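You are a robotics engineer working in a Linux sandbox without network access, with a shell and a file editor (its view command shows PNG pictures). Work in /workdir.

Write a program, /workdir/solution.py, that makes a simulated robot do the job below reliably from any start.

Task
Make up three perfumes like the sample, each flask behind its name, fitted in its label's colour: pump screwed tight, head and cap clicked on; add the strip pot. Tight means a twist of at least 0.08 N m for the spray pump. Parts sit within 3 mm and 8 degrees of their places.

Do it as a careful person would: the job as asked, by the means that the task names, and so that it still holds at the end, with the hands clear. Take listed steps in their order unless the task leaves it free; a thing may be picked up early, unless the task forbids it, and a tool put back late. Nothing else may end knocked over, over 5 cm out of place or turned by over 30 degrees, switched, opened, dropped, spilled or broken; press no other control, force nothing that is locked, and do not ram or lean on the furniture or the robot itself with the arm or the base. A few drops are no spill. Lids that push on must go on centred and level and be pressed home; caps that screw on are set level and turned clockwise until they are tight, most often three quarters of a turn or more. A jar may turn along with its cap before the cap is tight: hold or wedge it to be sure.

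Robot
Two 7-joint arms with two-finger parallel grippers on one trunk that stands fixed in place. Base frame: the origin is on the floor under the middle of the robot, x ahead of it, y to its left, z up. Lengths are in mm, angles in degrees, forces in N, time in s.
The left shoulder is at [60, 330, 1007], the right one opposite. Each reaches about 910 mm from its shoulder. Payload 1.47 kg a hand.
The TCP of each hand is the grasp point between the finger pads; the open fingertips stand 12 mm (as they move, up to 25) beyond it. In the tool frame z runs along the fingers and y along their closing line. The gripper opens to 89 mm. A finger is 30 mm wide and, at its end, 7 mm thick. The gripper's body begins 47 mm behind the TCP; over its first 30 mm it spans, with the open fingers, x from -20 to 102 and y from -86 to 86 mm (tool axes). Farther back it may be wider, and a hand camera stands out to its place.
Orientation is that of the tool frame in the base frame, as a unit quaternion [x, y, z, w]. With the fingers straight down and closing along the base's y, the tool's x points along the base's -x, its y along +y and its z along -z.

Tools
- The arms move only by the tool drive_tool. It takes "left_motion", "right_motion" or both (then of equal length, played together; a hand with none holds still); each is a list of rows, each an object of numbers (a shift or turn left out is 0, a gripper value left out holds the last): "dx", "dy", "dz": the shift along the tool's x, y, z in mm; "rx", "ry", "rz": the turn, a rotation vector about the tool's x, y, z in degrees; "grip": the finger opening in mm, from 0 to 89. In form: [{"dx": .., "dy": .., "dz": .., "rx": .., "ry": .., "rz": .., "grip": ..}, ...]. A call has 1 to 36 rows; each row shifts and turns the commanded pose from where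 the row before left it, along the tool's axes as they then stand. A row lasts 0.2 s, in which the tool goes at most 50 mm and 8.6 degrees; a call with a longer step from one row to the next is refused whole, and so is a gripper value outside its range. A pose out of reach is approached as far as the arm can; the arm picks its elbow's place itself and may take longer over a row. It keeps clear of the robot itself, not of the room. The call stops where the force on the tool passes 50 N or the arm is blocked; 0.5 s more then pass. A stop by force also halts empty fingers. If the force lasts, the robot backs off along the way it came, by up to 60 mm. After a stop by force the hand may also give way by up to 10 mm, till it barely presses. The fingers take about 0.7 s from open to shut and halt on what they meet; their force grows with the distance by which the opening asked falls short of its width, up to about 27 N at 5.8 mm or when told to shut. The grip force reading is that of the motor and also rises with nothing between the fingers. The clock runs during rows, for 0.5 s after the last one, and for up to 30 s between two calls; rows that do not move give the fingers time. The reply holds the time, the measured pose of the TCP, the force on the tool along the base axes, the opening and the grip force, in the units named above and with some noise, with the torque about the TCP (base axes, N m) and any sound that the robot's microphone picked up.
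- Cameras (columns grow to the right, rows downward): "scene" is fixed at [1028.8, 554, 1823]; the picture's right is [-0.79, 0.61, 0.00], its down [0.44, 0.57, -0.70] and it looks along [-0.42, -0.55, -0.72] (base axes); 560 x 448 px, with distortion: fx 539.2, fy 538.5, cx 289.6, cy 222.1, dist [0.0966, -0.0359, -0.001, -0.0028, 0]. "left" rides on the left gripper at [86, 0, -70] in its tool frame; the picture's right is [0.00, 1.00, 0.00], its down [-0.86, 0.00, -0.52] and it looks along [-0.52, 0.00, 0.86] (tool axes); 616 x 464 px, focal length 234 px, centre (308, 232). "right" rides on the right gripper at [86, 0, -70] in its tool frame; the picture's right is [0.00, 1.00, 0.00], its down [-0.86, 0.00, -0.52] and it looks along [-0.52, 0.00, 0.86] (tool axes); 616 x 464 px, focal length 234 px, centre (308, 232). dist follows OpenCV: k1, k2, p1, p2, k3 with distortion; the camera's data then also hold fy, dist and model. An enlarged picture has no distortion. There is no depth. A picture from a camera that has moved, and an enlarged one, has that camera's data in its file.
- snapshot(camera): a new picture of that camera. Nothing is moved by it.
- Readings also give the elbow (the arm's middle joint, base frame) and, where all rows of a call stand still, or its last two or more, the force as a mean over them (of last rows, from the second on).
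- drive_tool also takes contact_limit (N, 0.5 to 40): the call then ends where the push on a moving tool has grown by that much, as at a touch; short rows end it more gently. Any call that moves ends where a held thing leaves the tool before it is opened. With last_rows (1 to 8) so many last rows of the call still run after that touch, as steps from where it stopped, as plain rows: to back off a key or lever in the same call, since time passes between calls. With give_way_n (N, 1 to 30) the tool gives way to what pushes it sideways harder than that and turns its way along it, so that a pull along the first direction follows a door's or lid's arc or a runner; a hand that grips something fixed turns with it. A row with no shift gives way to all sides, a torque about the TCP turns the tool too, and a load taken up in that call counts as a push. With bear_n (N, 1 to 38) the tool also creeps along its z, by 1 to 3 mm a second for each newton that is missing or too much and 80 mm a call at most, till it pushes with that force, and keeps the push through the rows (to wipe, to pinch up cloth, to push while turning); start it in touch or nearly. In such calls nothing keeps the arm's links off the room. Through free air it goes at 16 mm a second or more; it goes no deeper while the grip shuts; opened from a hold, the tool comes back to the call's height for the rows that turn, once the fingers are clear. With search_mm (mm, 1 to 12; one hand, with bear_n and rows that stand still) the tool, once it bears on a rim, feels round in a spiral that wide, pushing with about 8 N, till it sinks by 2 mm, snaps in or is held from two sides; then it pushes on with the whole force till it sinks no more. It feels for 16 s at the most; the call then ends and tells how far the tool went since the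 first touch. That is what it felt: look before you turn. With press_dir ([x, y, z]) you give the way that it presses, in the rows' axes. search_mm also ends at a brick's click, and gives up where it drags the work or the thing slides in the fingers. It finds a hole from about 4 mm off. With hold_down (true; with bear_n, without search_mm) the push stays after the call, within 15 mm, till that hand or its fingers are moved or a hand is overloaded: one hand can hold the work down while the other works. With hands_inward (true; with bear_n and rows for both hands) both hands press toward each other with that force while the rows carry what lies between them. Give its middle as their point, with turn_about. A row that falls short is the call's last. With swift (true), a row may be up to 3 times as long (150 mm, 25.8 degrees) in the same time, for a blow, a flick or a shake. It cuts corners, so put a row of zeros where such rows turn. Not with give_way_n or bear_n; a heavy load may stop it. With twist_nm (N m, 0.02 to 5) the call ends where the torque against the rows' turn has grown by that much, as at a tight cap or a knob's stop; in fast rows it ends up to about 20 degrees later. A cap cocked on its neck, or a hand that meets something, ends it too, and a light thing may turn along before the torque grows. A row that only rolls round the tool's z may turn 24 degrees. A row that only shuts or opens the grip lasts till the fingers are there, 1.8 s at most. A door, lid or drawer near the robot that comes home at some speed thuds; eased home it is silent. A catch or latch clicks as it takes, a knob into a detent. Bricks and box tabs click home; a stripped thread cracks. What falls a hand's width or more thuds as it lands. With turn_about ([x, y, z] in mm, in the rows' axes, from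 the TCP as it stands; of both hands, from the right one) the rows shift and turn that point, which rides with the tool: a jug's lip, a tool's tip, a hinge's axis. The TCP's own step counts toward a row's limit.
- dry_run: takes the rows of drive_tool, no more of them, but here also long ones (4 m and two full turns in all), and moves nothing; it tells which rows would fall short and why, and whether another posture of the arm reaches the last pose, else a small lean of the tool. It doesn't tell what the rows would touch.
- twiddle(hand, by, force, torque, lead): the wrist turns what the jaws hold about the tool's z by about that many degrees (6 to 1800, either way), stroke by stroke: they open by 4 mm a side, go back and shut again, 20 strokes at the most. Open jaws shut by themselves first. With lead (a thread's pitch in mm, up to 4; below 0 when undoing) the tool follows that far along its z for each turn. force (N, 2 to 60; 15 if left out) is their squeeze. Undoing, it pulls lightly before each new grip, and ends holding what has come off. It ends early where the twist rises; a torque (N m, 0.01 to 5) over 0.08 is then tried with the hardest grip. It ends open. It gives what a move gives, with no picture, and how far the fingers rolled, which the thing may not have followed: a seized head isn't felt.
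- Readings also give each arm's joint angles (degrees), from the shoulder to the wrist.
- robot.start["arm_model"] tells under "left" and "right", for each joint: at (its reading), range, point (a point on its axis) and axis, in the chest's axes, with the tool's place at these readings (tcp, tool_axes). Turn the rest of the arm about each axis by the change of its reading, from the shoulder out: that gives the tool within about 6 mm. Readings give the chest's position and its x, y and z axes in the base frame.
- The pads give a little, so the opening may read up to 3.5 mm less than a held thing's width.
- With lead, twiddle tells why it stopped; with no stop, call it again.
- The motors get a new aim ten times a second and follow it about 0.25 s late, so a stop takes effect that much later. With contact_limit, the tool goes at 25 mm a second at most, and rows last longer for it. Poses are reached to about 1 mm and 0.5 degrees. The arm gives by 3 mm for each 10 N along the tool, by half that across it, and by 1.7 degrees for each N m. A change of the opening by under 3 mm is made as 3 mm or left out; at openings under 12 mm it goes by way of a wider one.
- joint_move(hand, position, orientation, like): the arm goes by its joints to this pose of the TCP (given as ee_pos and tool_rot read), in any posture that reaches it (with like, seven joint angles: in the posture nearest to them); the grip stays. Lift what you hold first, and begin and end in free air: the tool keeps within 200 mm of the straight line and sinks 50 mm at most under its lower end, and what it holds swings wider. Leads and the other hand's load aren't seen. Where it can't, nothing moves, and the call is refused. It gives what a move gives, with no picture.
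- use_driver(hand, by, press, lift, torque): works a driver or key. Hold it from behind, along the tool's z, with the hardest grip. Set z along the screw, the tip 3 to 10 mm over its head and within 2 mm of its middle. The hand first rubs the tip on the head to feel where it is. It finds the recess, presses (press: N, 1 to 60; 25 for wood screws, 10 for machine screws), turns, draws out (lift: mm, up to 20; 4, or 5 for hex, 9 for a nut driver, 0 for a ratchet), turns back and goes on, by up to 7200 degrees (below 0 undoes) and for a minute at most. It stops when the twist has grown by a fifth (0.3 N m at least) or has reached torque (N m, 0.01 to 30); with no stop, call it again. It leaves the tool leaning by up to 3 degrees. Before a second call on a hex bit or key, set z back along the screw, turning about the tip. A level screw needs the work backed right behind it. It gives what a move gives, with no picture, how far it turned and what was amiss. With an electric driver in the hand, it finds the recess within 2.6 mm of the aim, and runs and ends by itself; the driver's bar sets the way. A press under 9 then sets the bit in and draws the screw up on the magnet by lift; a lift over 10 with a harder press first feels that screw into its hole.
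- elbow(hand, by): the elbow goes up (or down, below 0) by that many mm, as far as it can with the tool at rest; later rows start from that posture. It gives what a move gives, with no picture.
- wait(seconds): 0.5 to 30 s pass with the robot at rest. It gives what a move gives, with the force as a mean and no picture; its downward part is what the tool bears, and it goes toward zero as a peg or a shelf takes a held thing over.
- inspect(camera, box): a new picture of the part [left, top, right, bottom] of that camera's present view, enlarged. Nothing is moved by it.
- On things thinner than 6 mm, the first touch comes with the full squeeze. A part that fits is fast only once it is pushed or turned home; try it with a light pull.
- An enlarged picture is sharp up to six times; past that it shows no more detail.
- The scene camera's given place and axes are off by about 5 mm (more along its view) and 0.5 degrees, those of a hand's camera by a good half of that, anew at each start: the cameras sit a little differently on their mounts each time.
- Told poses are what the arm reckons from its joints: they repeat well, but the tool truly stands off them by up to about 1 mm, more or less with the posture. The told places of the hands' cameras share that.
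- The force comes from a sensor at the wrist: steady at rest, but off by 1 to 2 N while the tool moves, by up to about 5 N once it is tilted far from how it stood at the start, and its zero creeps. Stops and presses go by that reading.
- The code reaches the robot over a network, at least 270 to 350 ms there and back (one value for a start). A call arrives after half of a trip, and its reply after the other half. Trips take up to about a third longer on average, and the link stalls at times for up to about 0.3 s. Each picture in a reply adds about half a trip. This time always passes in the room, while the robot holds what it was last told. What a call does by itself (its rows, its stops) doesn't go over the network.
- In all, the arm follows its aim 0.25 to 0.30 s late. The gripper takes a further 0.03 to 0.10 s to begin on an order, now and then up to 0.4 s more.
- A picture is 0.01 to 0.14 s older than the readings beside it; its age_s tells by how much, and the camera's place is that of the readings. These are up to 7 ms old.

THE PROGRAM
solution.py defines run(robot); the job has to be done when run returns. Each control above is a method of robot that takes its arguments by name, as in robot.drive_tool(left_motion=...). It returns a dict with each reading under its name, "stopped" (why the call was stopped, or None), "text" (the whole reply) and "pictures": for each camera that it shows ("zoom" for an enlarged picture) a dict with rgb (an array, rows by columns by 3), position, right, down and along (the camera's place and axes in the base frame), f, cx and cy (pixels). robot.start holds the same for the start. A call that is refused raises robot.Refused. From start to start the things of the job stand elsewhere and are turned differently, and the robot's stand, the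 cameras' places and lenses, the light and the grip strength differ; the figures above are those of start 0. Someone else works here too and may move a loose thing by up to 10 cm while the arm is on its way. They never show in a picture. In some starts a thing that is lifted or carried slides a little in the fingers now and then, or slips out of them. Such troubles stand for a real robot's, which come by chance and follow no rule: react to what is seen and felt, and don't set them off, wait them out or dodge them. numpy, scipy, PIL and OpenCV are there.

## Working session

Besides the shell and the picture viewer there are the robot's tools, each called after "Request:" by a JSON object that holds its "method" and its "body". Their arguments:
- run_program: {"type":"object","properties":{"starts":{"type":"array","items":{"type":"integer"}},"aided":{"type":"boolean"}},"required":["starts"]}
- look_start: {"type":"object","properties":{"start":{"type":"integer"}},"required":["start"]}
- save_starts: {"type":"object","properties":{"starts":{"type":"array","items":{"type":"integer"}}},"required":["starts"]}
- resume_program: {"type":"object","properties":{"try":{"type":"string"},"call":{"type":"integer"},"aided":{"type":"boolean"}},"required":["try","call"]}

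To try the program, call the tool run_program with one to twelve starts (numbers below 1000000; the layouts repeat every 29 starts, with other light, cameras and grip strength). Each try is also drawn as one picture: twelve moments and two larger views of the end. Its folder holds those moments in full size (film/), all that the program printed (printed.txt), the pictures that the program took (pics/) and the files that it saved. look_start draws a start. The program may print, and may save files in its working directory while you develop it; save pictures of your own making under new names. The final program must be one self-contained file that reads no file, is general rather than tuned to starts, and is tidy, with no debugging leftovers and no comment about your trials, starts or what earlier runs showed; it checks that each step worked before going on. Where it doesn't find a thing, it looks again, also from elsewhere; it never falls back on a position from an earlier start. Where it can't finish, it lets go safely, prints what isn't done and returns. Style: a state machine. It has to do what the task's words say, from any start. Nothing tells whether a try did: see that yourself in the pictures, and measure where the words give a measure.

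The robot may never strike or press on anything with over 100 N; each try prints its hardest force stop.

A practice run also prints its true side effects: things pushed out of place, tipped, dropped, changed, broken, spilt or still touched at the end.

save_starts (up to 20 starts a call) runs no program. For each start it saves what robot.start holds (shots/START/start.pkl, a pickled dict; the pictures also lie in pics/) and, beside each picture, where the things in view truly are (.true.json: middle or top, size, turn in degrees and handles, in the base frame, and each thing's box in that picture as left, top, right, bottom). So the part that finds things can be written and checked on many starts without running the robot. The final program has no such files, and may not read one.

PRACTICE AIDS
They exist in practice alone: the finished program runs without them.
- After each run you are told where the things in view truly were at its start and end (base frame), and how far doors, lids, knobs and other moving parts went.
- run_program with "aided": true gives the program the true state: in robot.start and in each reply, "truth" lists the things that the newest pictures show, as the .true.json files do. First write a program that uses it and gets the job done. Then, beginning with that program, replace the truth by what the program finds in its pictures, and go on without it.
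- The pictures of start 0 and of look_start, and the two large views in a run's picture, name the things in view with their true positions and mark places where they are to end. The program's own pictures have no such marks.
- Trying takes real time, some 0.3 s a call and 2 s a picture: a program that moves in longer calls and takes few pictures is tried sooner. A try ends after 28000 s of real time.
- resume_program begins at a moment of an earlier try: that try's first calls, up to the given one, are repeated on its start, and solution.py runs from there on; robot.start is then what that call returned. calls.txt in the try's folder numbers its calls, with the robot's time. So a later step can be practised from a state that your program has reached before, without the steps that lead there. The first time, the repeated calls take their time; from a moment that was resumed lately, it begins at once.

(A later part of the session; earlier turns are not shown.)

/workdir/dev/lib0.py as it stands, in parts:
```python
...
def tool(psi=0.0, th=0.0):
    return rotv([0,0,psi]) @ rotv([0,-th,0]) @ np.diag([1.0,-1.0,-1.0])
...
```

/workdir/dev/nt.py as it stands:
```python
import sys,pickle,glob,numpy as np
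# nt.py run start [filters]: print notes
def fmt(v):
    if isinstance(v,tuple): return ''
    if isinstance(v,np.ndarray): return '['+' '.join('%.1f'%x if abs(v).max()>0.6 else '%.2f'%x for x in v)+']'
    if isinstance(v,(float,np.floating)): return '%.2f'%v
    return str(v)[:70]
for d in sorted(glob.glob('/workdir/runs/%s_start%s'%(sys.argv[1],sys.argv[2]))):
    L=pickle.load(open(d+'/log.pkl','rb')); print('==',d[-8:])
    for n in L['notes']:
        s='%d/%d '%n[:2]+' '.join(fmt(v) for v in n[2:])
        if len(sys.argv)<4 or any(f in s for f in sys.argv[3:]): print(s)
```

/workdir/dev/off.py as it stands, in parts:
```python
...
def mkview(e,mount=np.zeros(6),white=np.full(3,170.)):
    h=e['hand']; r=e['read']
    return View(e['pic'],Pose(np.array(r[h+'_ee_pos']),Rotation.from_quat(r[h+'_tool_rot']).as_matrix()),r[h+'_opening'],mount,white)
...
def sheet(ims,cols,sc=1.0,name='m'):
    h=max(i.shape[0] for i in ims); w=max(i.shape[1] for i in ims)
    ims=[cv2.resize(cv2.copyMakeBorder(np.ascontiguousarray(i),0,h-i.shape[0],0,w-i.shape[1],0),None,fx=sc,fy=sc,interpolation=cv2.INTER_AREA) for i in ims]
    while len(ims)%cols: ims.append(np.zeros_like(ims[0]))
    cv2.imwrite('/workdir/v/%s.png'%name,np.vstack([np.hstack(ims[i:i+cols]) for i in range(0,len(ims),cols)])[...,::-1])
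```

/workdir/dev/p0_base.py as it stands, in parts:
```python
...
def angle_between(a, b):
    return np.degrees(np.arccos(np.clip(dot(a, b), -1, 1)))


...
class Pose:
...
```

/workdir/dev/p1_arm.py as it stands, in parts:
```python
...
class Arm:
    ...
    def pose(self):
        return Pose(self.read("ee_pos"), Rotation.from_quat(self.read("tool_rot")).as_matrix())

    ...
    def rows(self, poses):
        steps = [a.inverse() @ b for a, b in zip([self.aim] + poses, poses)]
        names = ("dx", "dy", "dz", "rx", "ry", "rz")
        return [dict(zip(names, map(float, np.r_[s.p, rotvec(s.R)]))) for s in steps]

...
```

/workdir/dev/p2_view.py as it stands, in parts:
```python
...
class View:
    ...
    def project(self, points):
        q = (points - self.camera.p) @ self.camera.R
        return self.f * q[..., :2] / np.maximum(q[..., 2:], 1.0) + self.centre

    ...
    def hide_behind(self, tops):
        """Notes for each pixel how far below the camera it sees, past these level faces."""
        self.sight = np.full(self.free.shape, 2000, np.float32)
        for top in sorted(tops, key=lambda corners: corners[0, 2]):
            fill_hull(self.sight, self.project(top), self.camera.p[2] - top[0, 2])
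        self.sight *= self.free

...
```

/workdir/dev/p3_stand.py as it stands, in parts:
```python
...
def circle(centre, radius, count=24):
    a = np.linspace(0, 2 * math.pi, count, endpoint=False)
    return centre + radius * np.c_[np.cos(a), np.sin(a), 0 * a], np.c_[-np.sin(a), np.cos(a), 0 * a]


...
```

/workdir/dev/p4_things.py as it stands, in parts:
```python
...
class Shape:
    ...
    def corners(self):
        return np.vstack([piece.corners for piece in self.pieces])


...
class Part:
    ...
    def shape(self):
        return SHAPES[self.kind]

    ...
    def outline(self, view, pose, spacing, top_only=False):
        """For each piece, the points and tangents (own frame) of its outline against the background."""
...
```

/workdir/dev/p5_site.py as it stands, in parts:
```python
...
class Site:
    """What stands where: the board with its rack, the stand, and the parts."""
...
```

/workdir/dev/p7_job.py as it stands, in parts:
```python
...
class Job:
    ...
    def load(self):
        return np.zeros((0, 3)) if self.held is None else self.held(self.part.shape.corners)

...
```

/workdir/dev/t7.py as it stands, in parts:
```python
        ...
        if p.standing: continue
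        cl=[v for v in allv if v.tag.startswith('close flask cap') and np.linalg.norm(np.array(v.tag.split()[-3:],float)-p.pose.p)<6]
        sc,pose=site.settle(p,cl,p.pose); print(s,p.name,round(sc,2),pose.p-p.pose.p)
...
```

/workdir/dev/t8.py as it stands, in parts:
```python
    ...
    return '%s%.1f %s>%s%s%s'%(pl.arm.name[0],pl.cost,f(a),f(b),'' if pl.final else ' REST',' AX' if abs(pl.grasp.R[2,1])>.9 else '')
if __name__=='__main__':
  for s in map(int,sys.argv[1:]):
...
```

```bash
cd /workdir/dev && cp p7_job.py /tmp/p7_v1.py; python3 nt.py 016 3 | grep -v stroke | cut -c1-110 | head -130
```

```text
== 6_start3
64/19 look yellow glass flask 0.96 [-0.14 -0.31 0.02]
67/19 plan yellow glass flask 0 l0.1 0/28>0/21 w38
68/20 over yellow glass flask 0.91 [0.7 0.0 -0.0] 0.29
70/21 around yellow glass flask 0.62 [-0.33 -0.34 0.06] 1.72
71/21 grip yellow glass flask 38.10 38.00
72/22 taken yellow glass flask 0.47 [0.06 0.13 -0.42] 0.57 
75/23 hover yellow glass flask 0.92 [-0.6 -0.1 0.3] 0.02 
77/23 set yellow glass flask True [-0.6 0.6 0.0] [-0.1 0.0 1.1]
80/24 check yellow glass flask 0.88 [0.0 1.0 -0.6]
83/25 look blue glass flask 0.98 [-0.23 -0.10 -0.02]
86/25 plan blue glass flask 0 l0.3 9/-51>10/29 w38
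87/26 over blue glass flask 0.88 [-0.07 -0.19 -0.02] 0.47
89/27 around blue glass flask 0.90 [0.05 -0.05 0.04] 0.36
90/27 grip blue glass flask 38.10 38.00
91/28 taken blue glass flask 0.93 [-0.6 -0.1 0.7] 1.51 
94/29 hover blue glass flask 0.93 [-1.1 0.1 1.3] 1.93 
96/29 set blue glass flask True [0.3 -0.2 12.1] [-0.40 0.00 0.30]
98/30 hover blue glass flask 0.95 [-0.5 0.6 0.5] 1.91 
100/30 set blue glass flask True [0.5 -0.7 -0.3] [-0.1 -0.2 1.0]
103/31 check blue glass flask 0.85 [1.0 0.4 -0.5]
106/32 look pink glass flask 1.00 [-0.01 -0.06 0.03]
109/32 plan pink glass flask 0 l0.3 10/24>10/34 w38
110/33 over pink glass flask 0.94 [0.19 0.02 0.04] 0.20
112/34 around pink glass flask 0.92 [0.20 -0.05 0.06] 0.55
113/34 grip pink glass flask 38.10 38.00
114/35 taken pink glass flask 0.95 [0.31 -0.06 -0.55] -0.30 
117/36 hover pink glass flask 0.93 [-1.1 0.4 0.6] 0.65 
119/36 set pink glass flask True [0.8 0.5 0.3] [-0.2 0.1 1.0]
122/37 check pink glass flask 0.86 [0.8 0.1 -0.2]
128/38 look gold pump 0.94 [0.59 -0.25 0.01]
131/38 plan gold pump 0 r5.0 20/3>20/-39 w21
132/39 over gold pump 0.96 [0.37 0.22 -0.01] 0.45
134/40 around gold pump 0.95 [-0.04 0.11 -0.01] 9.10
135/40 grip gold pump 21.10 21.40
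136/41 taken gold pump 0.67 [-1.1 -0.6 0.6] 2.53 
139/42 hover gold pump 0.50 [-1.7 -0.3 0.7] 1.80 
141/42 set gold pump True [-0.54 0.13 0.52] [0.5 -0.4 1.1]
153/42 TROUBLE SCREW no hand can turn the gold pump
186/51 look black pump 0.93 [0.21 -0.30 -0.01]
189/51 plan black pump 0 r4.3 10/44>10/-16 w21
190/52 over black pump 0.93 [-0.25 0.48 -0.01] 3.02
192/53 around black pump 0.79 [-0.37 0.36 -0.01] 7.29
193/53 grip black pump 21.70 21.40
194/54 taken black pump 0.36 [0.12 -0.41 0.35] 1.47 
197/55 hover black pump 0.33 [-0.05 -0.28 0.38] 0.73 
199/55 set black pump True [0.23 0.57 -0.06] [0.2 0.3 0.8]
211/55 TROUBLE SCREW no hand can turn the black pump
244/64 look red pump 0.99 [-0.02 0.27 -0.01]
247/64 plan red pump 0 r3.6 0/18>0/78 w21
248/65 over red pump 0.97 [0.27 -0.10 -0.02] 6.20
250/66 around red pump 0.95 [-0.01 -0.02 -0.02] 6.32
251/66 grip red pump 21.70 21.40
252/67 taken red pump 0.44 [-0.9 -0.3 0.9] 0.96 
255/68 hover red pump 0.42 [-0.4 -0.7 1.8] 0.59 
257/68 set red pump True [0.8 -0.2 3.0] [-0.2 -0.2 -0.6]
259/69 hover red pump 0.39 [-1.4 0.1 1.1] -0.70 
261/69 set red pump True [0.27 -0.40 -0.08] [0.0 0.9 0.7]
304/70 check red pump 0.85 [-0.7 -0.4 -0.5]
310/71 look gold pump 0.61 [0.45 -0.58 0.02]
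351/72 check gold pump 0.56 [1.3 0.5 0.0]
354/73 look black pump 0.96 [2.0 -0.7 -0.0]
395/74 check black pump 0.78 [1.4 0.4 -0.1]
401/75 look gold head 1.00 [-0.09 -0.01 -0.00]
401/75 ends gold head 0.02 None
404/75 plan gold head 0 r5.2 19/-114>20/-22 w13
405/76 over gold head 1.00 [0.41 0.14 -0.01] 1.26
407/77 around gold head 0.99 [0.52 0.03 -0.01] 10.71
408/77 grip gold head 13.60 13.80
409/78 taken gold head 0.75 [-0.8 -0.7 1.1] 3.74 
411/78 TROUBLE CARRY there is no way for the gold head
449/87 look black head 0.98 [0.24 0.07 -0.01]
449/87 ends black head 0.03 None
452/87 plan black head 0 r3.4 9/72>10/-16 w13
453/88 over black head 0.97 [-0.2 -0.7 -0.0] 8.24
455/89 around black head 0.89 [-0.2 -0.7 -0.0] 22.32
456/89 grip black head 13.30 13.80
457/90 taken black head 0.58 [-1.0 -0.2 0.9] 8.50 
460/91 hover black head 0.43 [-1.2 -0.2 0.9] 8.87 
462/91 set black head True [0.3 -0.1 -0.9] [0.0 0.3 0.6]
463/91 press black head [0.3 -0.1 -0.9] [-0.6 0.5 2.6] False
464/91 press black head [0.8 -0.1 -1.0] [-0.6 0.2 5.0] False
465/91 press black head [0.2 0.2 -2.3] [-0.8 0.8 6.5] False
466/91 press black head [0.8 -0.3 -2.9] [-0.7 0.4 8.0] False
467/91 press black head [0.1 0.2 -6.0] [-0.2 0.6 6.5] True
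471/92 check black head 0.61 [-1.1 -0.9 0.2]
474/93 look red head 1.00 [0.10 0.16 -0.01]
474/93 ends red head 0.02 None
477/93 plan red head 0 r3.1 0/-71>0/78 w13
478/94 over red head 1.00 [0.27 -0.09 -0.02] 8.56
480/95 around red head 0.84 [0.48 -0.28 -0.02] 10.87
481/95 grip red head 13.60 13.80
482/96 taken red head 0.41 [-0.8 -0.1 1.4] -0.45 
485/97 hover red head 0.43 [-0.5 -0.3 1.4] -0.52 
487/97 set red head True [0.1 -0.3 -1.0] [-0.1 0.2 -0.6]
488/97 press red head [0.3 -0.0 -1.1] [0.0 0.0 1.8] False
489/97 press red head [-0.0 -0.2 -1.1] [0.4 0.3 4.8] False
490/97 press red head [0.1 -0.4 -1.5] [0.4 0.1 6.9] False
491/97 press red head [0.4 -0.5 -4.0] [0.6 0.6 5.8] True
495/98 check red head 0.71 [-0.57 -0.58 0.39]
498/99 look gold head 1.00 [0.9 -0.1 -0.0]
498/99 ends gold head 0.02 None
504/99 plan gold head 3 r5.6 29/-77>30/-116 w13
505/100 over gold head 0.93 [-0.4 1.3 0.0] 0.27
507/101 around gold head 0.92 [-0.1 1.1 -0.0] 0.47
508/101 grip gold head 13.30 13.80
509/102 taken gold head 0.74 [-0.38 -0.47 -0.08] 0.29 
512/103 hover gold head 0.79 [-1.0 -0.4 -0.6] 0.81 
514/103 set gold head True [0.17 -0.16 -0.55] [-0.1 0.4 1.1]
515/103 press gold head [0.27 -0.16 -0.55] [-0.2 0.2 2.4] False
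516/103 press gold head [0.5 -0.1 -0.7] [-0.4 0.2 4.7] False
517/103 press gold head [0.2 -0.4 -1.1] [0.0 0.5 6.2] False
518/103 press gold head [0.3 0.1 -2.0] [-0.5 -0.1 8.6] False
519/103 press gold head [0.4 0.1 -2.5] [-0.9 -0.2 9.9] False
520/103 press gold head [0.4 0.0 -5.6] [-0.3 0.1 8.3] True
524/104 check gold head 0.85 [-0.01 0.39 -0.02]
530/105 look gold cap 1.00 [0.26 -0.05 0.04]
530/105 ends gold cap 0.05 None
533/105 plan gold cap 0 l0.2 10/16>9/-56 w28
534/106 over gold cap 0.98 [0.31 -0.25 0.06] 1.35
536/107 around gold cap 0.89 [-0.48 -0.10 0.06] 0.25
537/107 grip gold cap 28.50 28.80
538/108 taken gold cap 0.74 [-0.08 -0.16 -0.50] -0.64 
542/109 hover gold cap 0.67 [-1.4 0.2 -0.0] 4.02 
544/109 set gold cap False [0.4 0.2 -5.2] [0.10 -0.10 0.10]
545/109 press gold cap [0.3 0.1 -7.5] [0.00 -0.20 0.40] False
546/109 press gold cap [0.5 0.2 -9.5] [0.20 -0.40 0.00] False
547/109 press gold cap [0.3 -0.0 -11.2] [0.4 -0.6 1.9] False
548/109 press gold cap [0.5 -0.0 -11.3] [-0.6 -0.2 5.3] False
549/109 press gold cap [0.5 0.2 -11.4] [-0.5 -0.3 7.3] False
```

View /workdir/runs/016_start2/film.png

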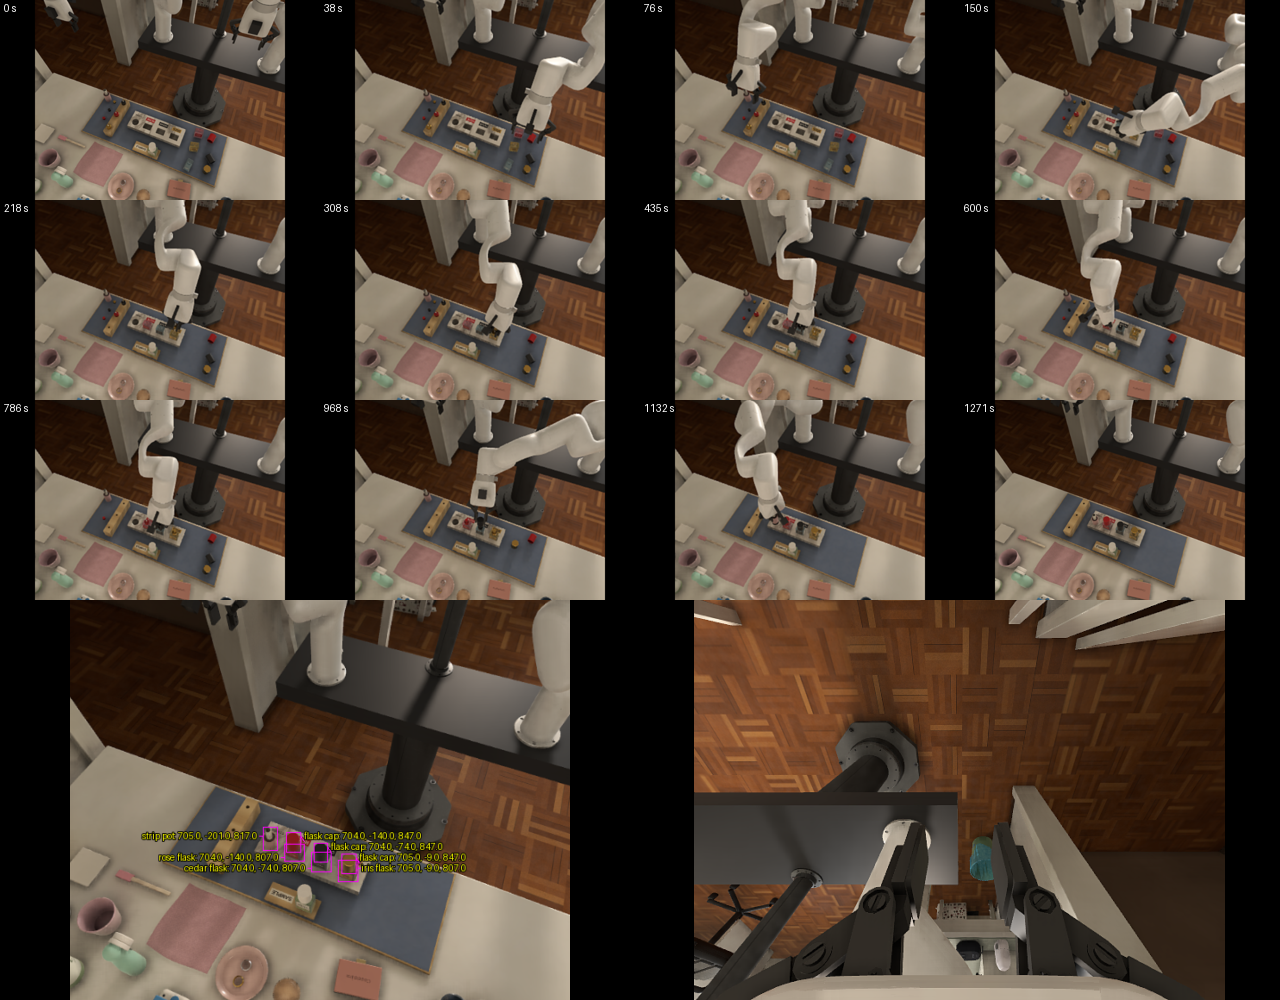

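```bash
cd /workdir/dev && cat > cl.py <<'E'
import sys,pickle,glob,numpy as np
from scipy.spatial.transform import Rotation as Ro
# cl.py run start from to : calls
L=pickle.load(open(glob.glob('/workdir/runs/%s_start%s/log.pkl'%tuple(sys.argv[1:3]))[0],'rb'))
for c in L['calls']:
    if int(sys.argv[3])<=c['n']<=int(sys.argv[4]):
        h=([k[:-7] for k in c['kw'] if 'motion' in k]+[c['kw'].get('camera'),c['kw'].get('hand')]); h=[x for x in h if x]; h=h[0] if h else 'left'; r=c['read']
        kw=' '.join('%s=%s'%(k[:7],v) for k,v in c['kw'].items() if k not in('box','camera'))
        if c['name']=='drive_tool': print(c['n'],kw,r[h+'_ee_pos'],'F',r[h+'_contact_force'],'w',r[h+'_opening'],'J',[round(j) for j in r[h+'_joint angles']],c['extra'][:120])
        elif c['name']!='inspect': print(c['n'],c['name'],kw,c['extra'][:330])
E
python3 nt.py 016 3 stroke | head -12 | cut -c1-150; python3 cl.py 016 3 142 147; python3 cl.py 016 3 409 411; python3 nt.py 016 2 "gold cap" pot | cut -c1-110; python3 nt.py 016 1 "black cap" | cut -c1-110
```

```text
== 6_start3
269/69 stroke red pump 150.13 150.13 None [-0.01 0.03 0.00] [-0.7 1.1 0.4]
273/69 stroke red pump 149.92 300.06 None [0.00 -0.13 0.03] [-0.4 1.6 0.2]
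277/69 stroke red pump 149.92 449.98 None [-0.05 -0.06 0.01] [-0.60 0.30 0.30]
281/69 stroke red pump 150.18 600.16 None [0.05 -0.13 0.03] [0.2 2.9 0.0]
285/69 stroke red pump 150.03 750.19 None [-0.07 -0.11 0.00] [-0.4 2.4 0.0]
289/69 stroke red pump 150.03 900.21 None [-0.01 -0.02 0.02] [-1.5 0.8 0.2]
293/69 stroke red pump 150.13 1050.35 None [0.05 -0.24 0.01] [0.4 2.4 0.3]
297/69 stroke red pump 30.85 1081.20 stopped in row 5 (right hand): the torque grew by the amount asked; th [-0.12 -0.08 0.00] [-0.9 0.7 0.2]
301/69 stroke red pump 4.86 1086.06 stopped in row 3 (right hand): the torque grew by the amount asked; th [-0.05 -0.11 -0.11] [-0.5 2.1 0.2]
316/71 stroke gold pump 150.40 150.40 None [-0.11 -0.04 0.00] [-1.3 -0.8 0.3]
320/71 stroke gold pump 150.00 300.40 None [-0.03 -0.05 -0.01] [-0.7 -0.6 0.0]
== 6_start3
142 right_m=1 [656.2, 91.9, 867.3] F [-0.1, 0.5, 0.6] w 29.1 J [62, 54, -39, 70, 23, 49, 28] 
143 right_m=2 [656.1, 92.0, 894.1] F [0.0, 0.6, 0.1] w 29.1 J [62, 52, -39, 68, 22, 52, 28] 
144 dry_run left_mo=10 
145 dry_run left_mo=11 
146 dry_run left_mo=9 
147 dry_run left_mo=11 
== 6_start3
409/78 taken gold head 0.75 [-0.8 -0.7 1.1] 3.74 
411/78 TROUBLE CARRY there is no way for the gold head
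410 dry_run right_m=7 
411 dry_run right_m=8 
== 6_start2
443/83 look gold cap 1.00 [-0.8 0.1 0.0]
443/83 ends gold cap 0.05 None
446/83 plan gold cap 0 l0.6 20/14>20/31 w28
447/84 over gold cap 1.00 [0.13 0.10 0.05] 0.50
449/85 around gold cap 1.00 [0.45 -0.13 0.01] 2.94
450/85 grip gold cap 28.80 28.80
451/86 taken gold cap 0.79 [0.12 0.18 -0.28] -1.37 
455/87 hover gold cap 0.73 [0.30 0.13 -0.01] -0.54 
457/87 set gold cap True [-0.07 -0.58 -0.42] [0.30 0.30 0.50]
458/87 press gold cap [-0.6 -0.7 -0.4] [0.9 0.6 2.8] False
459/87 press gold cap [0.1 -0.6 -0.7] [-0.9 1.5 4.7] False
460/87 press gold cap [-0.3 -1.2 -6.3] [0.20 0.20 0.10] False
461/87 press gold cap [-0.1 -0.6 -8.1] [-0.10 0.40 0.30] False
462/87 press gold cap [-0.4 -0.3 -10.0] [0.10 0.10 -0.10] False
463/87 press gold cap [0.3 -0.5 -10.7] [-0.4 1.1 2.2] False
464/87 press gold cap [0.2 -0.4 -10.9] [0.1 1.3 4.5] False
465/87 press gold cap [0.1 -0.5 -10.9] [-0.5 1.6 6.6] False
466/87 press gold cap [0.4 -0.5 -11.0] [-0.9 2.1 8.9] False
467/87 press gold cap [0.3 -0.6 -11.1] [-1.1 2.6 11.0] False
468/87 press gold cap [0.4 -0.6 -11.1] [0.2 2.0 13.0] False
469/87 press gold cap [0.4 -0.7 -11.1] [-0.2 2.3 14.8] False
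470/87 press gold cap [0.7 -1.0 -11.1] [-1.5 2.9 17.1] False
471/87 press gold cap [0.4 -0.7 -11.2] [-0.7 2.4 18.7] False
472/87 press gold cap [0.6 -0.9 -11.2] [-0.3 2.6 20.8] False
473/87 press gold cap [0.1 -1.0 -11.3] [0.5 1.7 22.6] False
474/87 TROUBLE PRESS the gold cap did not click
594/112 look gold cap 1.00 [-0.34 -0.34 0.03]
594/112 ends gold cap 0.05 None
597/112 plan gold cap 0 l0.6 20/40>20/31 w28
598/113 over gold cap 1.00 [0.45 0.19 0.01] 2.61
600/114 around gold cap 1.00 [0.51 0.33 -0.04] 4.10
601/114 grip gold cap 28.80 28.80
602/115 taken gold cap 0.80 [0.52 0.18 0.37] 0.45 
605/116 hover gold cap 0.78 [0.23 -0.27 -0.01] -0.76 
607/116 set gold cap False [-0.2 -0.7 -7.4] [0.10 -0.10 -0.20]
608/116 press gold cap [0.0 -0.6 -9.5] [-0.10 -0.20 0.00] False
609/116 press gold cap [-0.3 -0.1 -10.9] [0.3 -0.7 0.6] False
610/116 press gold cap [0.6 -1.1 -11.0] [-0.5 0.0 2.9] False
611/116 press gold cap [0.3 -0.9 -11.1] [0.1 -0.4 4.6] False
612/116 press gold cap [0.4 -1.0 -11.1] [0.0 -0.4 6.8] False
613/116 press gold cap [-0.3 -0.6 -11.2] [0.8 -0.8 8.5] False
614/116 press gold cap [-0.1 -0.6 -11.2] [-0.1 0.2 10.9] False
615/116 press gold cap [0.4 -1.3 -11.1] [-1.1 0.2 13.3] False
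616/116 press gold cap [0.5 -0.9 -11.2] [-0.5 -0.5 15.0] False
617/116 press gold cap [0.4 -0.8 -11.3] [-0.4 -0.3 17.1] False
618/116 press gold cap [0.3 -0.8 -11.3] [0.9 0.0 18.9] False
619/116 press gold cap [0.2 -1.0 -11.3] [1.2 -0.7 20.6] False
620/116 press gold cap [0.0 -0.9 -11.4] [-0.5 0.1 23.2] False
621/116 press gold cap [0.3 -0.8 -11.5] [-0.9 0.1 24.3] False
622/116 press gold cap [0.5 -0.4 -12.4] [0.2 -0.6 25.7] True
626/117 check gold cap 0.82 [-0.1 -0.8 0.1]
631/118 look strip pot 0.92 [0.4 -0.9 0.0]
634/118 plan strip pot 0 r1.7 0/-10>0/48 w30
635/119 over strip pot 0.89 [-0.46 0.02 0.03] 2.03
637/120 around strip pot 0.90 [0.12 -0.13 0.06] 3.29
638/120 grip strip pot 29.50 30.00
639/121 taken strip pot 0.82 [-0.9 -0.1 0.8] 2.46 
642/122 hover strip pot 0.84 [-1.4 0.0 4.7] 2.68 
644/122 set strip pot True [0.4 0.4 3.3] [-0.1 0.2 0.7]
646/123 hover strip pot 0.84 [-0.9 0.1 4.0] 2.40 
648/123 set strip pot True [0.5 -0.1 3.2] [0.6 -0.1 1.1]
650/124 hover strip pot 0.83 [-0.5 -0.2 4.1] 2.69 
652/124 set strip pot True [-0.0 -0.1 3.1] [0.4 0.3 0.7]
654/125 hover strip pot 0.84 [-1.2 0.1 4.2] 2.41 
656/125 set strip pot True [-0.6 -0.5 3.3] [0.3 -1.0 0.8]
658/126 hover strip pot 0.86 [-2.7 -0.3 5.2] 6.82 
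660/126 set strip pot True [1.1 0.3 15.4] [0.8 -0.5 -0.5]
662/127 hover strip pot 0.87 [-1.9 0.0 4.5] 4.22 
664/127 set strip pot True [-0.7 0.7 3.2] [0.3 -0.2 0.6]
666/128 hover strip pot 0.86 [-1.9 0.1 4.7] 4.10 
668/128 set strip pot True [0.1 -0.0 17.2] [-0.30 -0.10 0.50]
670/129 hover strip pot 0.81 [-2.3 -0.3 4.9] 5.26 
672/129 set strip pot True [0.2 0.9 16.1] [0.8 0.6 1.1]
674/130 hover strip pot 0.80 [-1.9 0.1 4.0] 3.70 
676/130 set strip pot True [-0.5 -0.8 16.2] [-0.40 0.10 0.50]
677/130 TROUBLE SET the strip pot does not go in
714/139 look strip pot 0.92 [0.0 -0.7 0.0]
717/139 plan strip pot 0 r1.7 0/48>0/48 w30
718/140 over strip pot 0.73 [0.1 0.6 -0.0] 0.91
720/141 around strip pot 0.74 [0.08 0.47 -0.00] 0.99
721/141 grip strip pot 29.50 30.00
722/142 taken strip pot 0.73 [1.1 -0.1 -0.6] -1.97 
725/143 hover strip pot 0.76 [-0.06 -0.32 0.15] 0.07 
727/143 set strip pot True [0.06 0.35 0.10] [0.1 -0.1 0.8]
730/144 check strip pot 0.82 [0.9 0.3 -0.0]
== 6_start1
580/118 look black cap 0.99 [0.28 -0.01 0.02]
580/118 ends black cap 0.04 None
583/118 plan black cap 0 l0.2 10/-30>9/-50 w28
584/119 over black cap 0.00 [-1.4 -1.1 0.0] 0.51
584/119 TROUBLE PICK the black cap has moved
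653/136 look black cap 0.98 [-0.25 -0.15 0.02]
653/136 ends black cap 0.04 None
656/136 plan black cap 0 l0.2 9/-9>9/-50 w28
657/137 over black cap 0.98 [0.08 0.15 0.03] 0.68
659/138 around black cap 0.90 [0.16 0.23 0.02] 1.67
660/138 grip black cap 28.40 28.80
661/139 taken black cap 0.69 [-0.03 0.01 -0.20] -0.59 
664/140 hover black cap 0.63 [-0.24 0.26 -0.41] -0.28 
666/140 set black cap True [0.9 -0.8 -0.0] [-0.10 0.20 0.50]
667/140 press black cap [1.0 -0.7 -0.1] [-0.8 0.5 2.9] False
668/140 press black cap [0.8 -0.8 -0.5] [-1.6 1.5 5.3] False
669/140 press black cap [0.8 -0.8 -6.1] [-0.10 0.20 0.00] False
670/140 press black cap [0.5 -0.8 -8.0] [-0.20 0.30 0.10] False
671/140 press black cap [0.6 -0.8 -10.2] [-0.30 -0.10 0.10] False
672/140 press black cap [1.6 -0.9 -10.9] [-0.8 1.0 2.6] False
673/140 press black cap [1.2 -0.9 -11.1] [-0.1 1.4 4.2] False
674/140 press black cap [0.9 -1.0 -11.0] [-0.5 1.2 6.4] False
675/140 press black cap [1.3 -0.9 -11.1] [-1.8 1.1 9.0] False
676/140 press black cap [1.4 -1.0 -11.1] [-3.1 2.4 11.4] False
677/140 press black cap [1.3 -0.9 -11.2] [-3.1 2.3 13.8] False
678/140 press black cap [1.7 -0.8 -11.3] [-3.2 2.4 15.8] False
679/140 press black cap [1.5 -1.0 -11.3] [-2.8 2.3 17.9] False
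680/140 press black cap [1.5 -1.0 -11.4] [-2.3 2.2 19.7] False
681/140 press black cap [1.5 -1.0 -11.5] [-2.8 2.3 20.9] False
682/140 press black cap [1.5 -1.0 -11.6] [-2.6 2.2 22.8] False
683/140 TROUBLE PRESS the black cap did not click
721/149 look black cap 0.99 [0.34 0.01 0.02]
721/149 ends black cap 0.04 None
724/149 plan black cap 0 l0.2 10/59>9/-50 w28
725/150 over black cap 0.98 [0.29 -0.26 0.00] 0.65
727/151 around black cap 0.91 [-0.1 -1.0 0.0] 0.09
728/151 grip black cap 28.40 28.80
729/152 taken black cap 0.63 [-0.5 0.0 -0.6] -0.54 
732/153 hover black cap 0.58 [-0.43 0.08 -0.56] -0.27 
734/153 set black cap False [0.3 -1.0 -6.6] [0.00 0.10 0.30]
735/153 press black cap [0.3 -1.1 -8.4] [0.00 0.20 0.20] False
736/153 press black cap [0.5 -1.0 -10.8] [0.10 0.10 0.10] False
737/153 press black cap [0.5 -1.2 -11.3] [-0.1 0.2 2.3] False
738/153 press black cap [0.3 -1.0 -11.3] [0.1 -0.2 4.6] False
739/153 press black cap [0.5 -1.1 -11.4] [-0.7 0.1 6.8] False
740/153 press black cap [0.9 -1.2 -11.4] [-0.4 0.9 8.5] False
741/153 press black cap [0.9 -1.2 -11.5] [-1.0 0.9 11.3] False
742/153 press black cap [0.8 -1.1 -11.5] [-0.4 0.2 13.3] False
743/153 press black cap [0.9 -1.2 -11.6] [-1.2 0.4 15.6] False
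744/153 press black cap [1.2 -0.9 -11.8] [0.2 0.5 16.6] False
745/153 press black cap [1.3 -1.1 -11.9] [-1.4 1.4 19.3] False
746/153 press black cap [1.0 -1.1 -12.0] [0.0 1.1 21.2] False
747/153 press black cap [0.9 -0.6 -12.7] [0.6 0.3 23.0] True
751/154 check black cap 0.91 [0.6 -0.7 0.1]
```

```bash
cd /workdir/dev && cat > lv.py <<'E'
from off import *
# helpers for executor logs
def rl(run,s): return pickle.load(open(glob.glob('/workdir/runs/%s_start%s/log.pkl'%(run,s))[0],'rb'))
def lsite(L):
    s=L['site']; site=Site(Pose(*s['stand'][1:]),Pose(*s['board'][1:])); return site
def lview(L,i,site=None):
    e=L['log'][i]; pic=dict(e['pic']); pic['rgb']=cv2.imdecode(pic['jpg'],1)[...,::-1].copy()
    m,w,b=L['cal'][e['hand']]; v=mkview(dict(e,pic=pic),m,w); v.tag=e['tag']; v.truth=e['truth']; v.hand=e['hand']; v.i=i
    v.hide_behind(site.tops if site else []); return v
def lpart(L,name):
    k,p,n,_=[q for q in L['site']['parts'] if q[2]==name][0]; return Part(k,p,n)
def label(im,t): return cv2.putText(np.ascontiguousarray(im),t,(4,18),0,0.6,(255,255,0),2)
def dots(im,v,part,pose,col=(0,255,0),top=False):
    for piece,pts,t in part.outline(v,pose,0.8,top):
        for q in v.project(pose(pts)): cv2.circle(im,(int(q[0]+.5),int(q[1]+.5)),1,col,-1)
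    return im
if __name__=='__main__':
    ims=[]
    for a in sys.argv[3:]:
        r,s,sel=a.split(':'); L=rl(r,s)
        for i in sel.split(','):
            v=lview(L,int(i)); ims.append(label(np.clip(v.rgb*1.25,0,255).astype(np.uint8),'%s/%s %s'%(s,i,v.tag)))
    sheet(ims,int(sys.argv[1]),float(sys.argv[2]))
E
python3 nt.py 016 6 "black pump" "red pump" | grep -v stroke | cut -c1-100 | awk 'NR<12 || NR>33'; python3 nt.py 016 1 "gold pump"| grep -v stroke | cut -c1-100
```

```text
== 6_start6
190/43 look black pump 0.58 [1.4 2.1 0.0]
193/43 plan black pump 0 r17.4 12/63>0/46 w17 REST
194/44 over black pump 0.53 [0.07 -0.57 -0.00] 0.31
196/45 around black pump 0.34 [-0.34 -0.48 0.00] 0.68
196/45 TROUBLE PICK the black pump has moved
230/54 look red pump 0.92 [-0.05 -0.49 -0.00]
233/54 plan red pump 0 r17.6 12/79>0/45 w17 REST
234/55 over red pump 0.48 [0.09 -0.37 -0.00] 0.17
236/56 around red pump 0.34 [-0.21 0.37 -0.00] 0.63
236/56 TROUBLE PICK the red pump has moved
427/110 over black pump 0.47 [-0.2 -0.8 -0.0] 0.42
429/111 around black pump 0.30 [2.6 2.8 -0.0] 4.39
429/111 TROUBLE PICK the black pump has moved
461/120 look red pump 0.92 [0.13 -0.27 0.00]
464/120 plan red pump 0 r17.6 12/79>0/45 w17 REST
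465/121 over red pump 0.54 [-0.13 -0.36 0.00] 0.13
467/122 around red pump 0.35 [-0.15 -0.00 -0.00] 3.43
467/122 TROUBLE PICK the red pump has moved
499/131 look black pump 0.62 [-0.41 0.56 0.00]
502/131 plan black pump 0 r17.4 12/63>0/46 w17 REST
503/132 over black pump 0.50 [-0.3 -1.1 -0.0] 0.21
505/133 around black pump 0.45 [-0.7 -1.2 -0.0] 0.89
506/133 grip black pump 16.80 17.30
507/134 taken black pump 0.17 [2.0 0.2 1.6] -0.02 
510/135 hover black pump 0.56 [-2.4 -0.4 1.7] -0.05 
512/135 set black pump True [-0.46 -0.56 -0.21] [-0.30 0.10 0.00]
517/136 look black pump 0.64 [-2.8 -1.7 -0.0]
520/136 plan black pump 0 r8.7 10/-39>80/-84 w21
521/137 over black pump 0.70 [-0.5 1.5 -0.1] 0.12
523/138 around black pump 0.55 [-0.2 1.0 -0.1] 0.04
524/138 grip black pump 21.20 21.40
525/139 taken black pump 0.29 [-2.2 -0.3 1.5] 3.29 
529/140 hover black pump 0.49 [-2.0 -0.8 1.2] -0.07 
531/140 set black pump True [-0.8 0.4 4.0] [-0.20 -0.20 0.30]
533/141 hover black pump 0.49 [-3.0 -0.4 2.4] 0.05 
535/141 set black pump True [-0.8 -0.4 4.7] [0.2 -0.8 1.7]
537/142 hover black pump 0.48 [-2.6 -0.6 1.2] 0.02 
539/142 set black pump True [-0.6 0.9 0.7] [1.0 -0.2 0.2]
585/143 check black pump 0.82 [0.16 -0.10 0.16]
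591/144 look red pump 0.92 [-0.29 -0.45 0.00]
594/144 plan red pump 0 r17.8 24/-95>0/-75 w17 REST
595/145 over red pump 0.96 [0.9 2.5 0.0] 0.71
597/146 around red pump 0.85 [0.6 2.3 0.0] 2.45
598/146 grip red pump 14.00 17.30
599/147 taken red pump 0.34 [-1.9 0.1 -0.5] -0.48 
602/148 hover red pump 0.35 [-1.5 -0.2 0.4] -0.79 
604/148 set red pump True [-1.1 0.0 0.2] [-0.30 0.10 0.40]
609/149 look red pump 0.72 [-2.3 2.7 -0.0]
612/149 plan red pump 0 r9.5 10/11>80/-79 w21
613/150 over red pump 0.76 [-1.2 0.4 -0.0] 1.41
615/151 around red pump 0.79 [-1.2 -0.0 -0.1] 1.97
616/151 grip red pump 21.60 21.40
617/152 taken red pump 0.51 [-2.4 -0.4 1.5] 1.28 
620/153 hover red pump 0.58 [-0.8 0.1 0.4] 1.65 
622/153 set red pump True [0.5 0.6 1.1] [0.60 -0.30 0.30]
665/154 check red pump 0.85 [-0.5 -1.0 -0.6]
== 6_start1
124/37 look gold pump 0.95 [0.51 0.07 0.03]
127/37 plan gold pump 0 r5.0 20/36>20/-39 w21
128/38 over gold pump 0.96 [0.29 0.50 -0.00] 0.55
130/39 around gold pump 0.94 [-0.03 -0.20 -0.01] 1.61
131/39 grip gold pump 21.60 21.40
132/40 taken gold pump 0.68 [-0.7 0.1 0.6] 2.12 
135/41 hover gold pump 0.56 [-1.7 -0.1 1.0] 0.68 
137/41 set gold pump True [-0.1 -0.1 3.7] [0.00 -0.10 0.40]
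139/42 hover gold pump 0.56 [-1.7 -0.1 0.7] 0.52 
141/42 set gold pump True [0.6 0.3 4.5] [0.20 0.00 0.20]
143/43 hover gold pump 0.56 [-1.6 -0.4 1.1] 0.50 
145/43 set gold pump True [0.6 0.0 3.9] [-0.40 0.10 0.20]
147/44 hover gold pump 0.53 [-1.6 -0.2 1.0] 0.09 
149/44 set gold pump True [0.9 -0.8 4.0] [-0.10 -0.30 0.30]
151/45 hover gold pump 0.61 [-1.5 -0.5 1.0] 0.10 
153/45 set gold pump True [1.3 0.2 2.4] [0.3 -0.2 -0.6]
165/45 TROUBLE SCREW no hand can turn the gold pump
342/71 look gold pump 0.17 [-0.4 -3.0 0.0]
373/80 look gold pump 0.64 [-0.2 0.7 0.0]
414/81 check gold pump 0.55 [-0.30 0.22 0.22]
```

```bash
cd /workdir/dev && python3 lv.py 4 0.62 016:6:43,45,56,134,139,140,146,147 016:1:41,71 016:3:55,91
```

```text
(no output)
```

View /workdir/v/m.png

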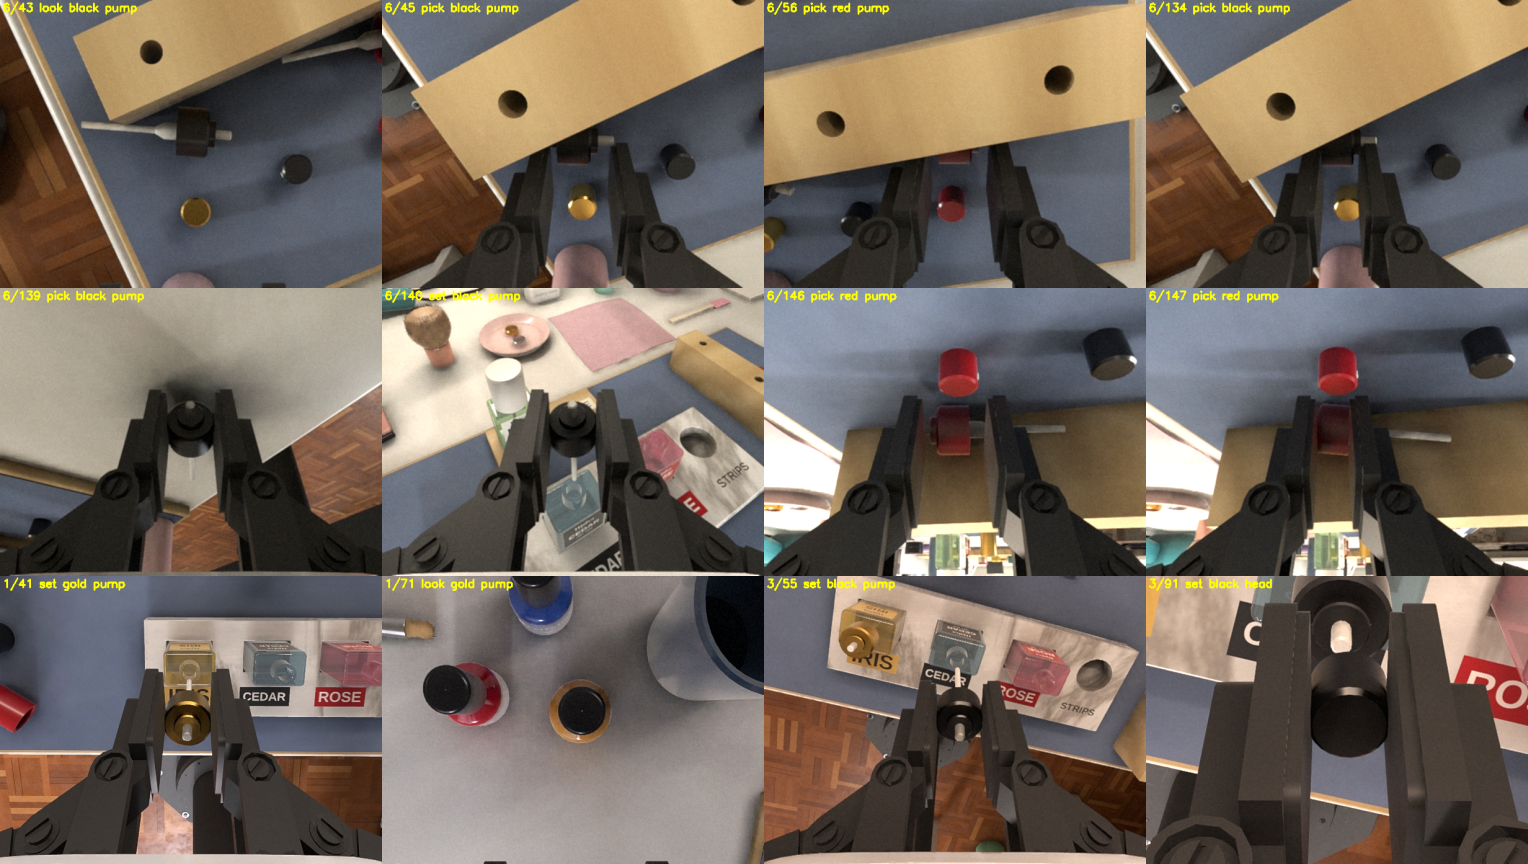

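```bash
cd /workdir/dev && cat > ih.py <<'E'
from lv import *
def cases(run,s):
    L=rl(run,s); out=[]
    for n in L['notes']:
        if n[2] in('taken','hover'):
            v=lview(L,n[1]); part=lpart(L,n[3]); held=Pose(*[x for x in n if isinstance(x,tuple)][0][1:]); pose=v.tool@held
            mid=Z*(part.shape.corners[:,2].min()+part.shape.corners[:,2].max())/2
            T=[t for t in v.truth or [] if part.kind in t['name'].replace('flask cap','cap') and np.linalg.norm(np.array(t['centre'])-pose(mid))<25]
            tr=None
            if T: tr=((np.array(T[0]['centre'])-pose(mid))@v.tool.R,T[0].get('tilt'),angle_between(pose.R[:,2],Z))
            out.append((n,v,part,held,tr))
    return out
if __name__=='__main__':
  for d in sorted(glob.glob('/workdir/runs/%s_start*'%sys.argv[1])):
    s=d.split('start')[1]; rows=[]
    for n,v,part,held,tr in cases(sys.argv[1],s):
        if tr and n[2]=='hover': rows.append('%s%d fit(%.1f %.1f %.0f) true(%.1f %.1f %.1f t%s/%.0f)'%(part.kind[:2],n[1],n[5][0],n[5][2],n[6],*tr[0],tr[1],tr[2]))
    print(s,' | '.join(rows))
E
python3 ih.py 016
```

```text
Traceback (most recent call last):
  File "/workdir/dev/ih.py", line 1, in <module>
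    from lv import *
  File "/workdir/dev/lv.py", line 1, in <module>
    from off import *
  File "/workdir/dev/off.py", line 3, in <module>
    exec(compile(src,'sol','exec'))
    ~~~~^^^^^^^^^^^^^^^^^^^^^^^^^^^
  File "sol", line 13, in <module>
    cal=pickle.load(open('/workdir/dev/cal.pkl','rb')); out=[]
    ^^^^^^^^^^^^^^^^^^^^^^^^^^^^^^^^^^^^
  File "scipy/linalg/_cythonized_array_utils.pyx", line 11, in init scipy.linalg._cythonized_array_utils
  File "/workdir/dev/nt.py", line 8, in <module>
    for d in sorted(glob.glob('/workdir/runs/%s_start%s'%(sys.argv[1],sys.argv[2]))):
                                                                      ~~~~~~~~^^^
IndexError: list index out of range
```

```bash
cd /workdir/dev && mv nt.py no.py && rm -rf __pycache__ && python3 ih.py 016 2>&1 | tail -5
```

```text
1 fl23 fit(-0.4 0.3 0) true(0.4 -0.4 0.7 t0/0) | fl29 fit(-1.0 0.4 1) true(0.6 -1.1 0.8 t0/0) | fl35 fit(-0.8 1.3 0) true(0.4 0.6 0.5 t0/0) | pu41 fit(-1.7 1.0 1) true(-0.2 0.1 -0.7 t1/0) | pu42 fit(-1.7 0.7 1) true(0.0 -0.2 -0.2 t0/0) | pu43 fit(-1.6 1.1 0) true(-0.3 -0.3 -0.1 t0/0) | pu44 fit(-1.6 1.0 0) true(-0.5 0.1 0.1 t0/0) | pu45 fit(-1.5 1.0 0) true(0.2 0.2 0.2 t1/0) | pu58 fit(-0.6 0.1 -1) true(0.1 -1.3 -2.0 t95/90) | pu63 fit(-2.5 2.9 -1) true(0.6 -0.2 0.9 t1/0) | pu69 fit(-1.2 0.3 0) true(-1.4 -0.5 0.8 t1/0) | he98 fit(-1.3 0.5 8) true(0.0 0.6 0.4 t0/0) | he104 fit(-1.2 1.6 -0) true(0.2 0.2 0.6 t0/0) | he110 fit(-0.2 0.0 1) true(0.5 -0.1 0.5 t0/0) | ca116 fit(-1.3 0.9 4) true(1.3 -0.5 -0.2 t1/0) | ca134 fit(-0.5 0.0 1) true(-1.1 0.3 0.6 t1/0) | ca140 fit(-0.2 -0.4 -0) true(1.1 -0.3 -0.1 t0/0) | ca153 fit(-0.4 -0.6 -0) true(0.5 -0.3 0.3 t0/0) | po159 fit(0.4 -1.1 -0) true(0.0 0.3 -0.3 t0/0)
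2 fl21 fit(0.1 0.4 -3) true(0.8 -0.6 0.7 t0/0) | fl27 fit(0.1 0.4 -0) true(-0.2 0.8 1.4 t0/0) | fl33 fit(-1.7 0.3 -6) true(-0.9 -0.7 0.8 t0/0) | fl34 fit(-1.9 0.7 -2) true(-0.2 -0.7 -0.4 t0/1) | pu40 fit(-2.0 1.1 1) true(-1.1 -1.5 -0.4 t0/0) | pu41 fit(-1.6 1.4 1) true(-0.7 -0.2 0.2 t0/0) | pu42 fit(-1.5 0.9 1) true(-0.2 0.5 -1.1 t1/0) | pu48 fit(-0.9 0.4 1) true(0.1 -0.1 -0.6 t0/0) | pu49 fit(-0.8 1.3 1) true(-0.1 -0.7 -0.0 t1/0) | pu50 fit(-0.1 -0.0 1) true(-0.7 -0.6 -0.5 t1/0) | pu51 fit(-0.8 0.6 1) true(-0.6 -0.7 -0.6 t0/0) | pu52 fit(-1.4 1.7 1) true(0.6 -0.9 -0.4 t1/0) | pu58 fit(-0.9 1.3 1) true(-0.1 -0.6 0.4 t0/0) | he64 fit(-1.0 0.5 7) true(0.5 -0.8 -0.7 t1/0) | he69 fit(-0.2 0.8 1) true(-0.4 0.5 -0.0 t0/0) | he75 fit(-0.9 1.0 8) true(-0.3 -0.1 0.0 t0/0) | he81 fit(-0.9 0.6 -2) true(-0.9 0.1 -0.1 t0/0) | ca87 fit(0.3 -0.0 -1) true(0.2 -0.1 -0.1 t1/0) | ca102 fit(-0.2 0.5 -4) true(1.1 0.7 1.5 t0/0) | ca110 fit(-0.9 2.9 -1) true(0.8 0.2 0.7 t0/0) | ca116 fit(0.2 -0.0 -1) true(0.4 -1.0 -0.2 t0/0) | po122 fit(-1.4 4.7 3) true(-0.9 -1.2 4.3 t0/0) | po123 fit(-0.9 4.0 2) true(-0.3 -0.3 3.3 t0/0) | po124 fit(-0.5 4.1 3) true(0.3 -1.4 3.7 t0/0) | po125 fit(-1.2 4.2 2) true(-0.2 -0.3 3.8 t0/0) | po126 fit(-2.7 5.2 7) true(0.7 -0.5 2.3 t0/0) | po127 fit(-1.9 4.5 4) true(-0.2 -0.2 3.1 t0/0) | po128 fit(-1.9 4.7 4) true(0.2 -0.5 3.1 t0/0) | po129 fit(-2.3 4.9 5) true(0.5 -0.7 3.1 t0/0) | po130 fit(-1.9 4.0 4) true(-0.6 -0.8 2.9 t0/0) | po143 fit(-0.1 0.1 0) true(-0.2 -1.3 -0.1 t0/0)
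3 fl23 fit(-0.6 0.3 0) true(-0.6 -0.2 0.0 t0/0) | fl29 fit(-1.1 1.3 2) true(-0.3 0.1 -0.3 t0/0) | fl30 fit(-0.5 0.5 2) true(-0.3 1.4 -0.5 t0/0) | fl36 fit(-1.1 0.6 1) true(-1.2 0.1 0.4 t1/1) | pu42 fit(-1.7 0.7 2) true(0.3 -0.3 0.2 t2/0) | pu55 fit(-0.0 0.4 1) true(1.2 1.6 0.2 t1/0) | pu68 fit(-0.4 1.8 1) true(0.7 0.4 0.1 t0/0) | pu69 fit(-1.4 1.1 -1) true(-0.8 0.8 0.0 t1/0) | he91 fit(-1.2 0.9 9) true(1.6 0.6 -0.1 t1/0) | he97 fit(-0.5 1.4 -1) true(-0.4 0.2 0.2 t0/0) | he103 fit(-1.0 -0.6 1) true(0.0 -1.6 -0.6 t0/1) | ca109 fit(-1.4 -0.0 4) true(-0.3 0.1 -0.3 t0/0) | ca117 fit(-0.8 -0.9 1) true(-1.2 -0.1 -1.1 t1/0) | ca125 fit(-1.1 1.5 -2) true(0.4 -0.3 -0.8 t1/0) | po131 fit(-0.3 -0.2 0) true(1.2 -1.0 0.0 t0/0)
6 fl23 fit(-0.4 0.7 -0) true(-0.3 0.1 0.1 t0/0) | fl29 fit(-0.6 1.9 -0) true(-0.4 -0.2 1.9 t1/1) | fl35 fit(-0.7 -0.5 -4) true(-0.7 0.3 -0.1 t0/0) | pu41 fit(0.1 -0.9 0) true(0.2 -0.4 -0.1 t0/0) | pu135 fit(-2.4 1.7 -0) true(-1.3 0.7 0.3 t88/90) | pu140 fit(-2.0 1.2 -0) true(0.4 -0.1 -0.5 t1/0) | pu141 fit(-3.0 2.4 0) true(-0.3 -0.9 -0.3 t1/1) | pu142 fit(-2.6 1.2 0) true(-0.2 -0.6 -1.9 t1/0) | pu148 fit(-1.5 0.4 -1) true(0.6 -0.4 -1.9 t96/90) | pu153 fit(-0.8 0.4 2) true(-0.5 1.5 0.2 t2/0) | he159 fit(-1.1 0.2 8) true(-1.1 -0.3 0.4 t0/0) | he165 fit(-1.0 0.6 7) true(0.0 1.7 -0.0 t0/0) | he171 fit(-1.1 0.5 -0) true(0.1 0.4 0.4 t0/0) | ca177 fit(-0.1 -0.8 -1) true(0.0 0.6 0.4 t0/0) | ca183 fit(-1.0 0.6 4) true(-0.1 0.1 -0.3 t0/0) | ca189 fit(0.0 -0.1 -0) true(-0.3 0.2 0.3 t0/0) | po195 fit(-1.8 2.1 3) true(0.2 -0.2 1.3 t1/0) | po196 fit(-1.0 0.7 3) true(0.3 -0.3 0.1 t0/0)
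```

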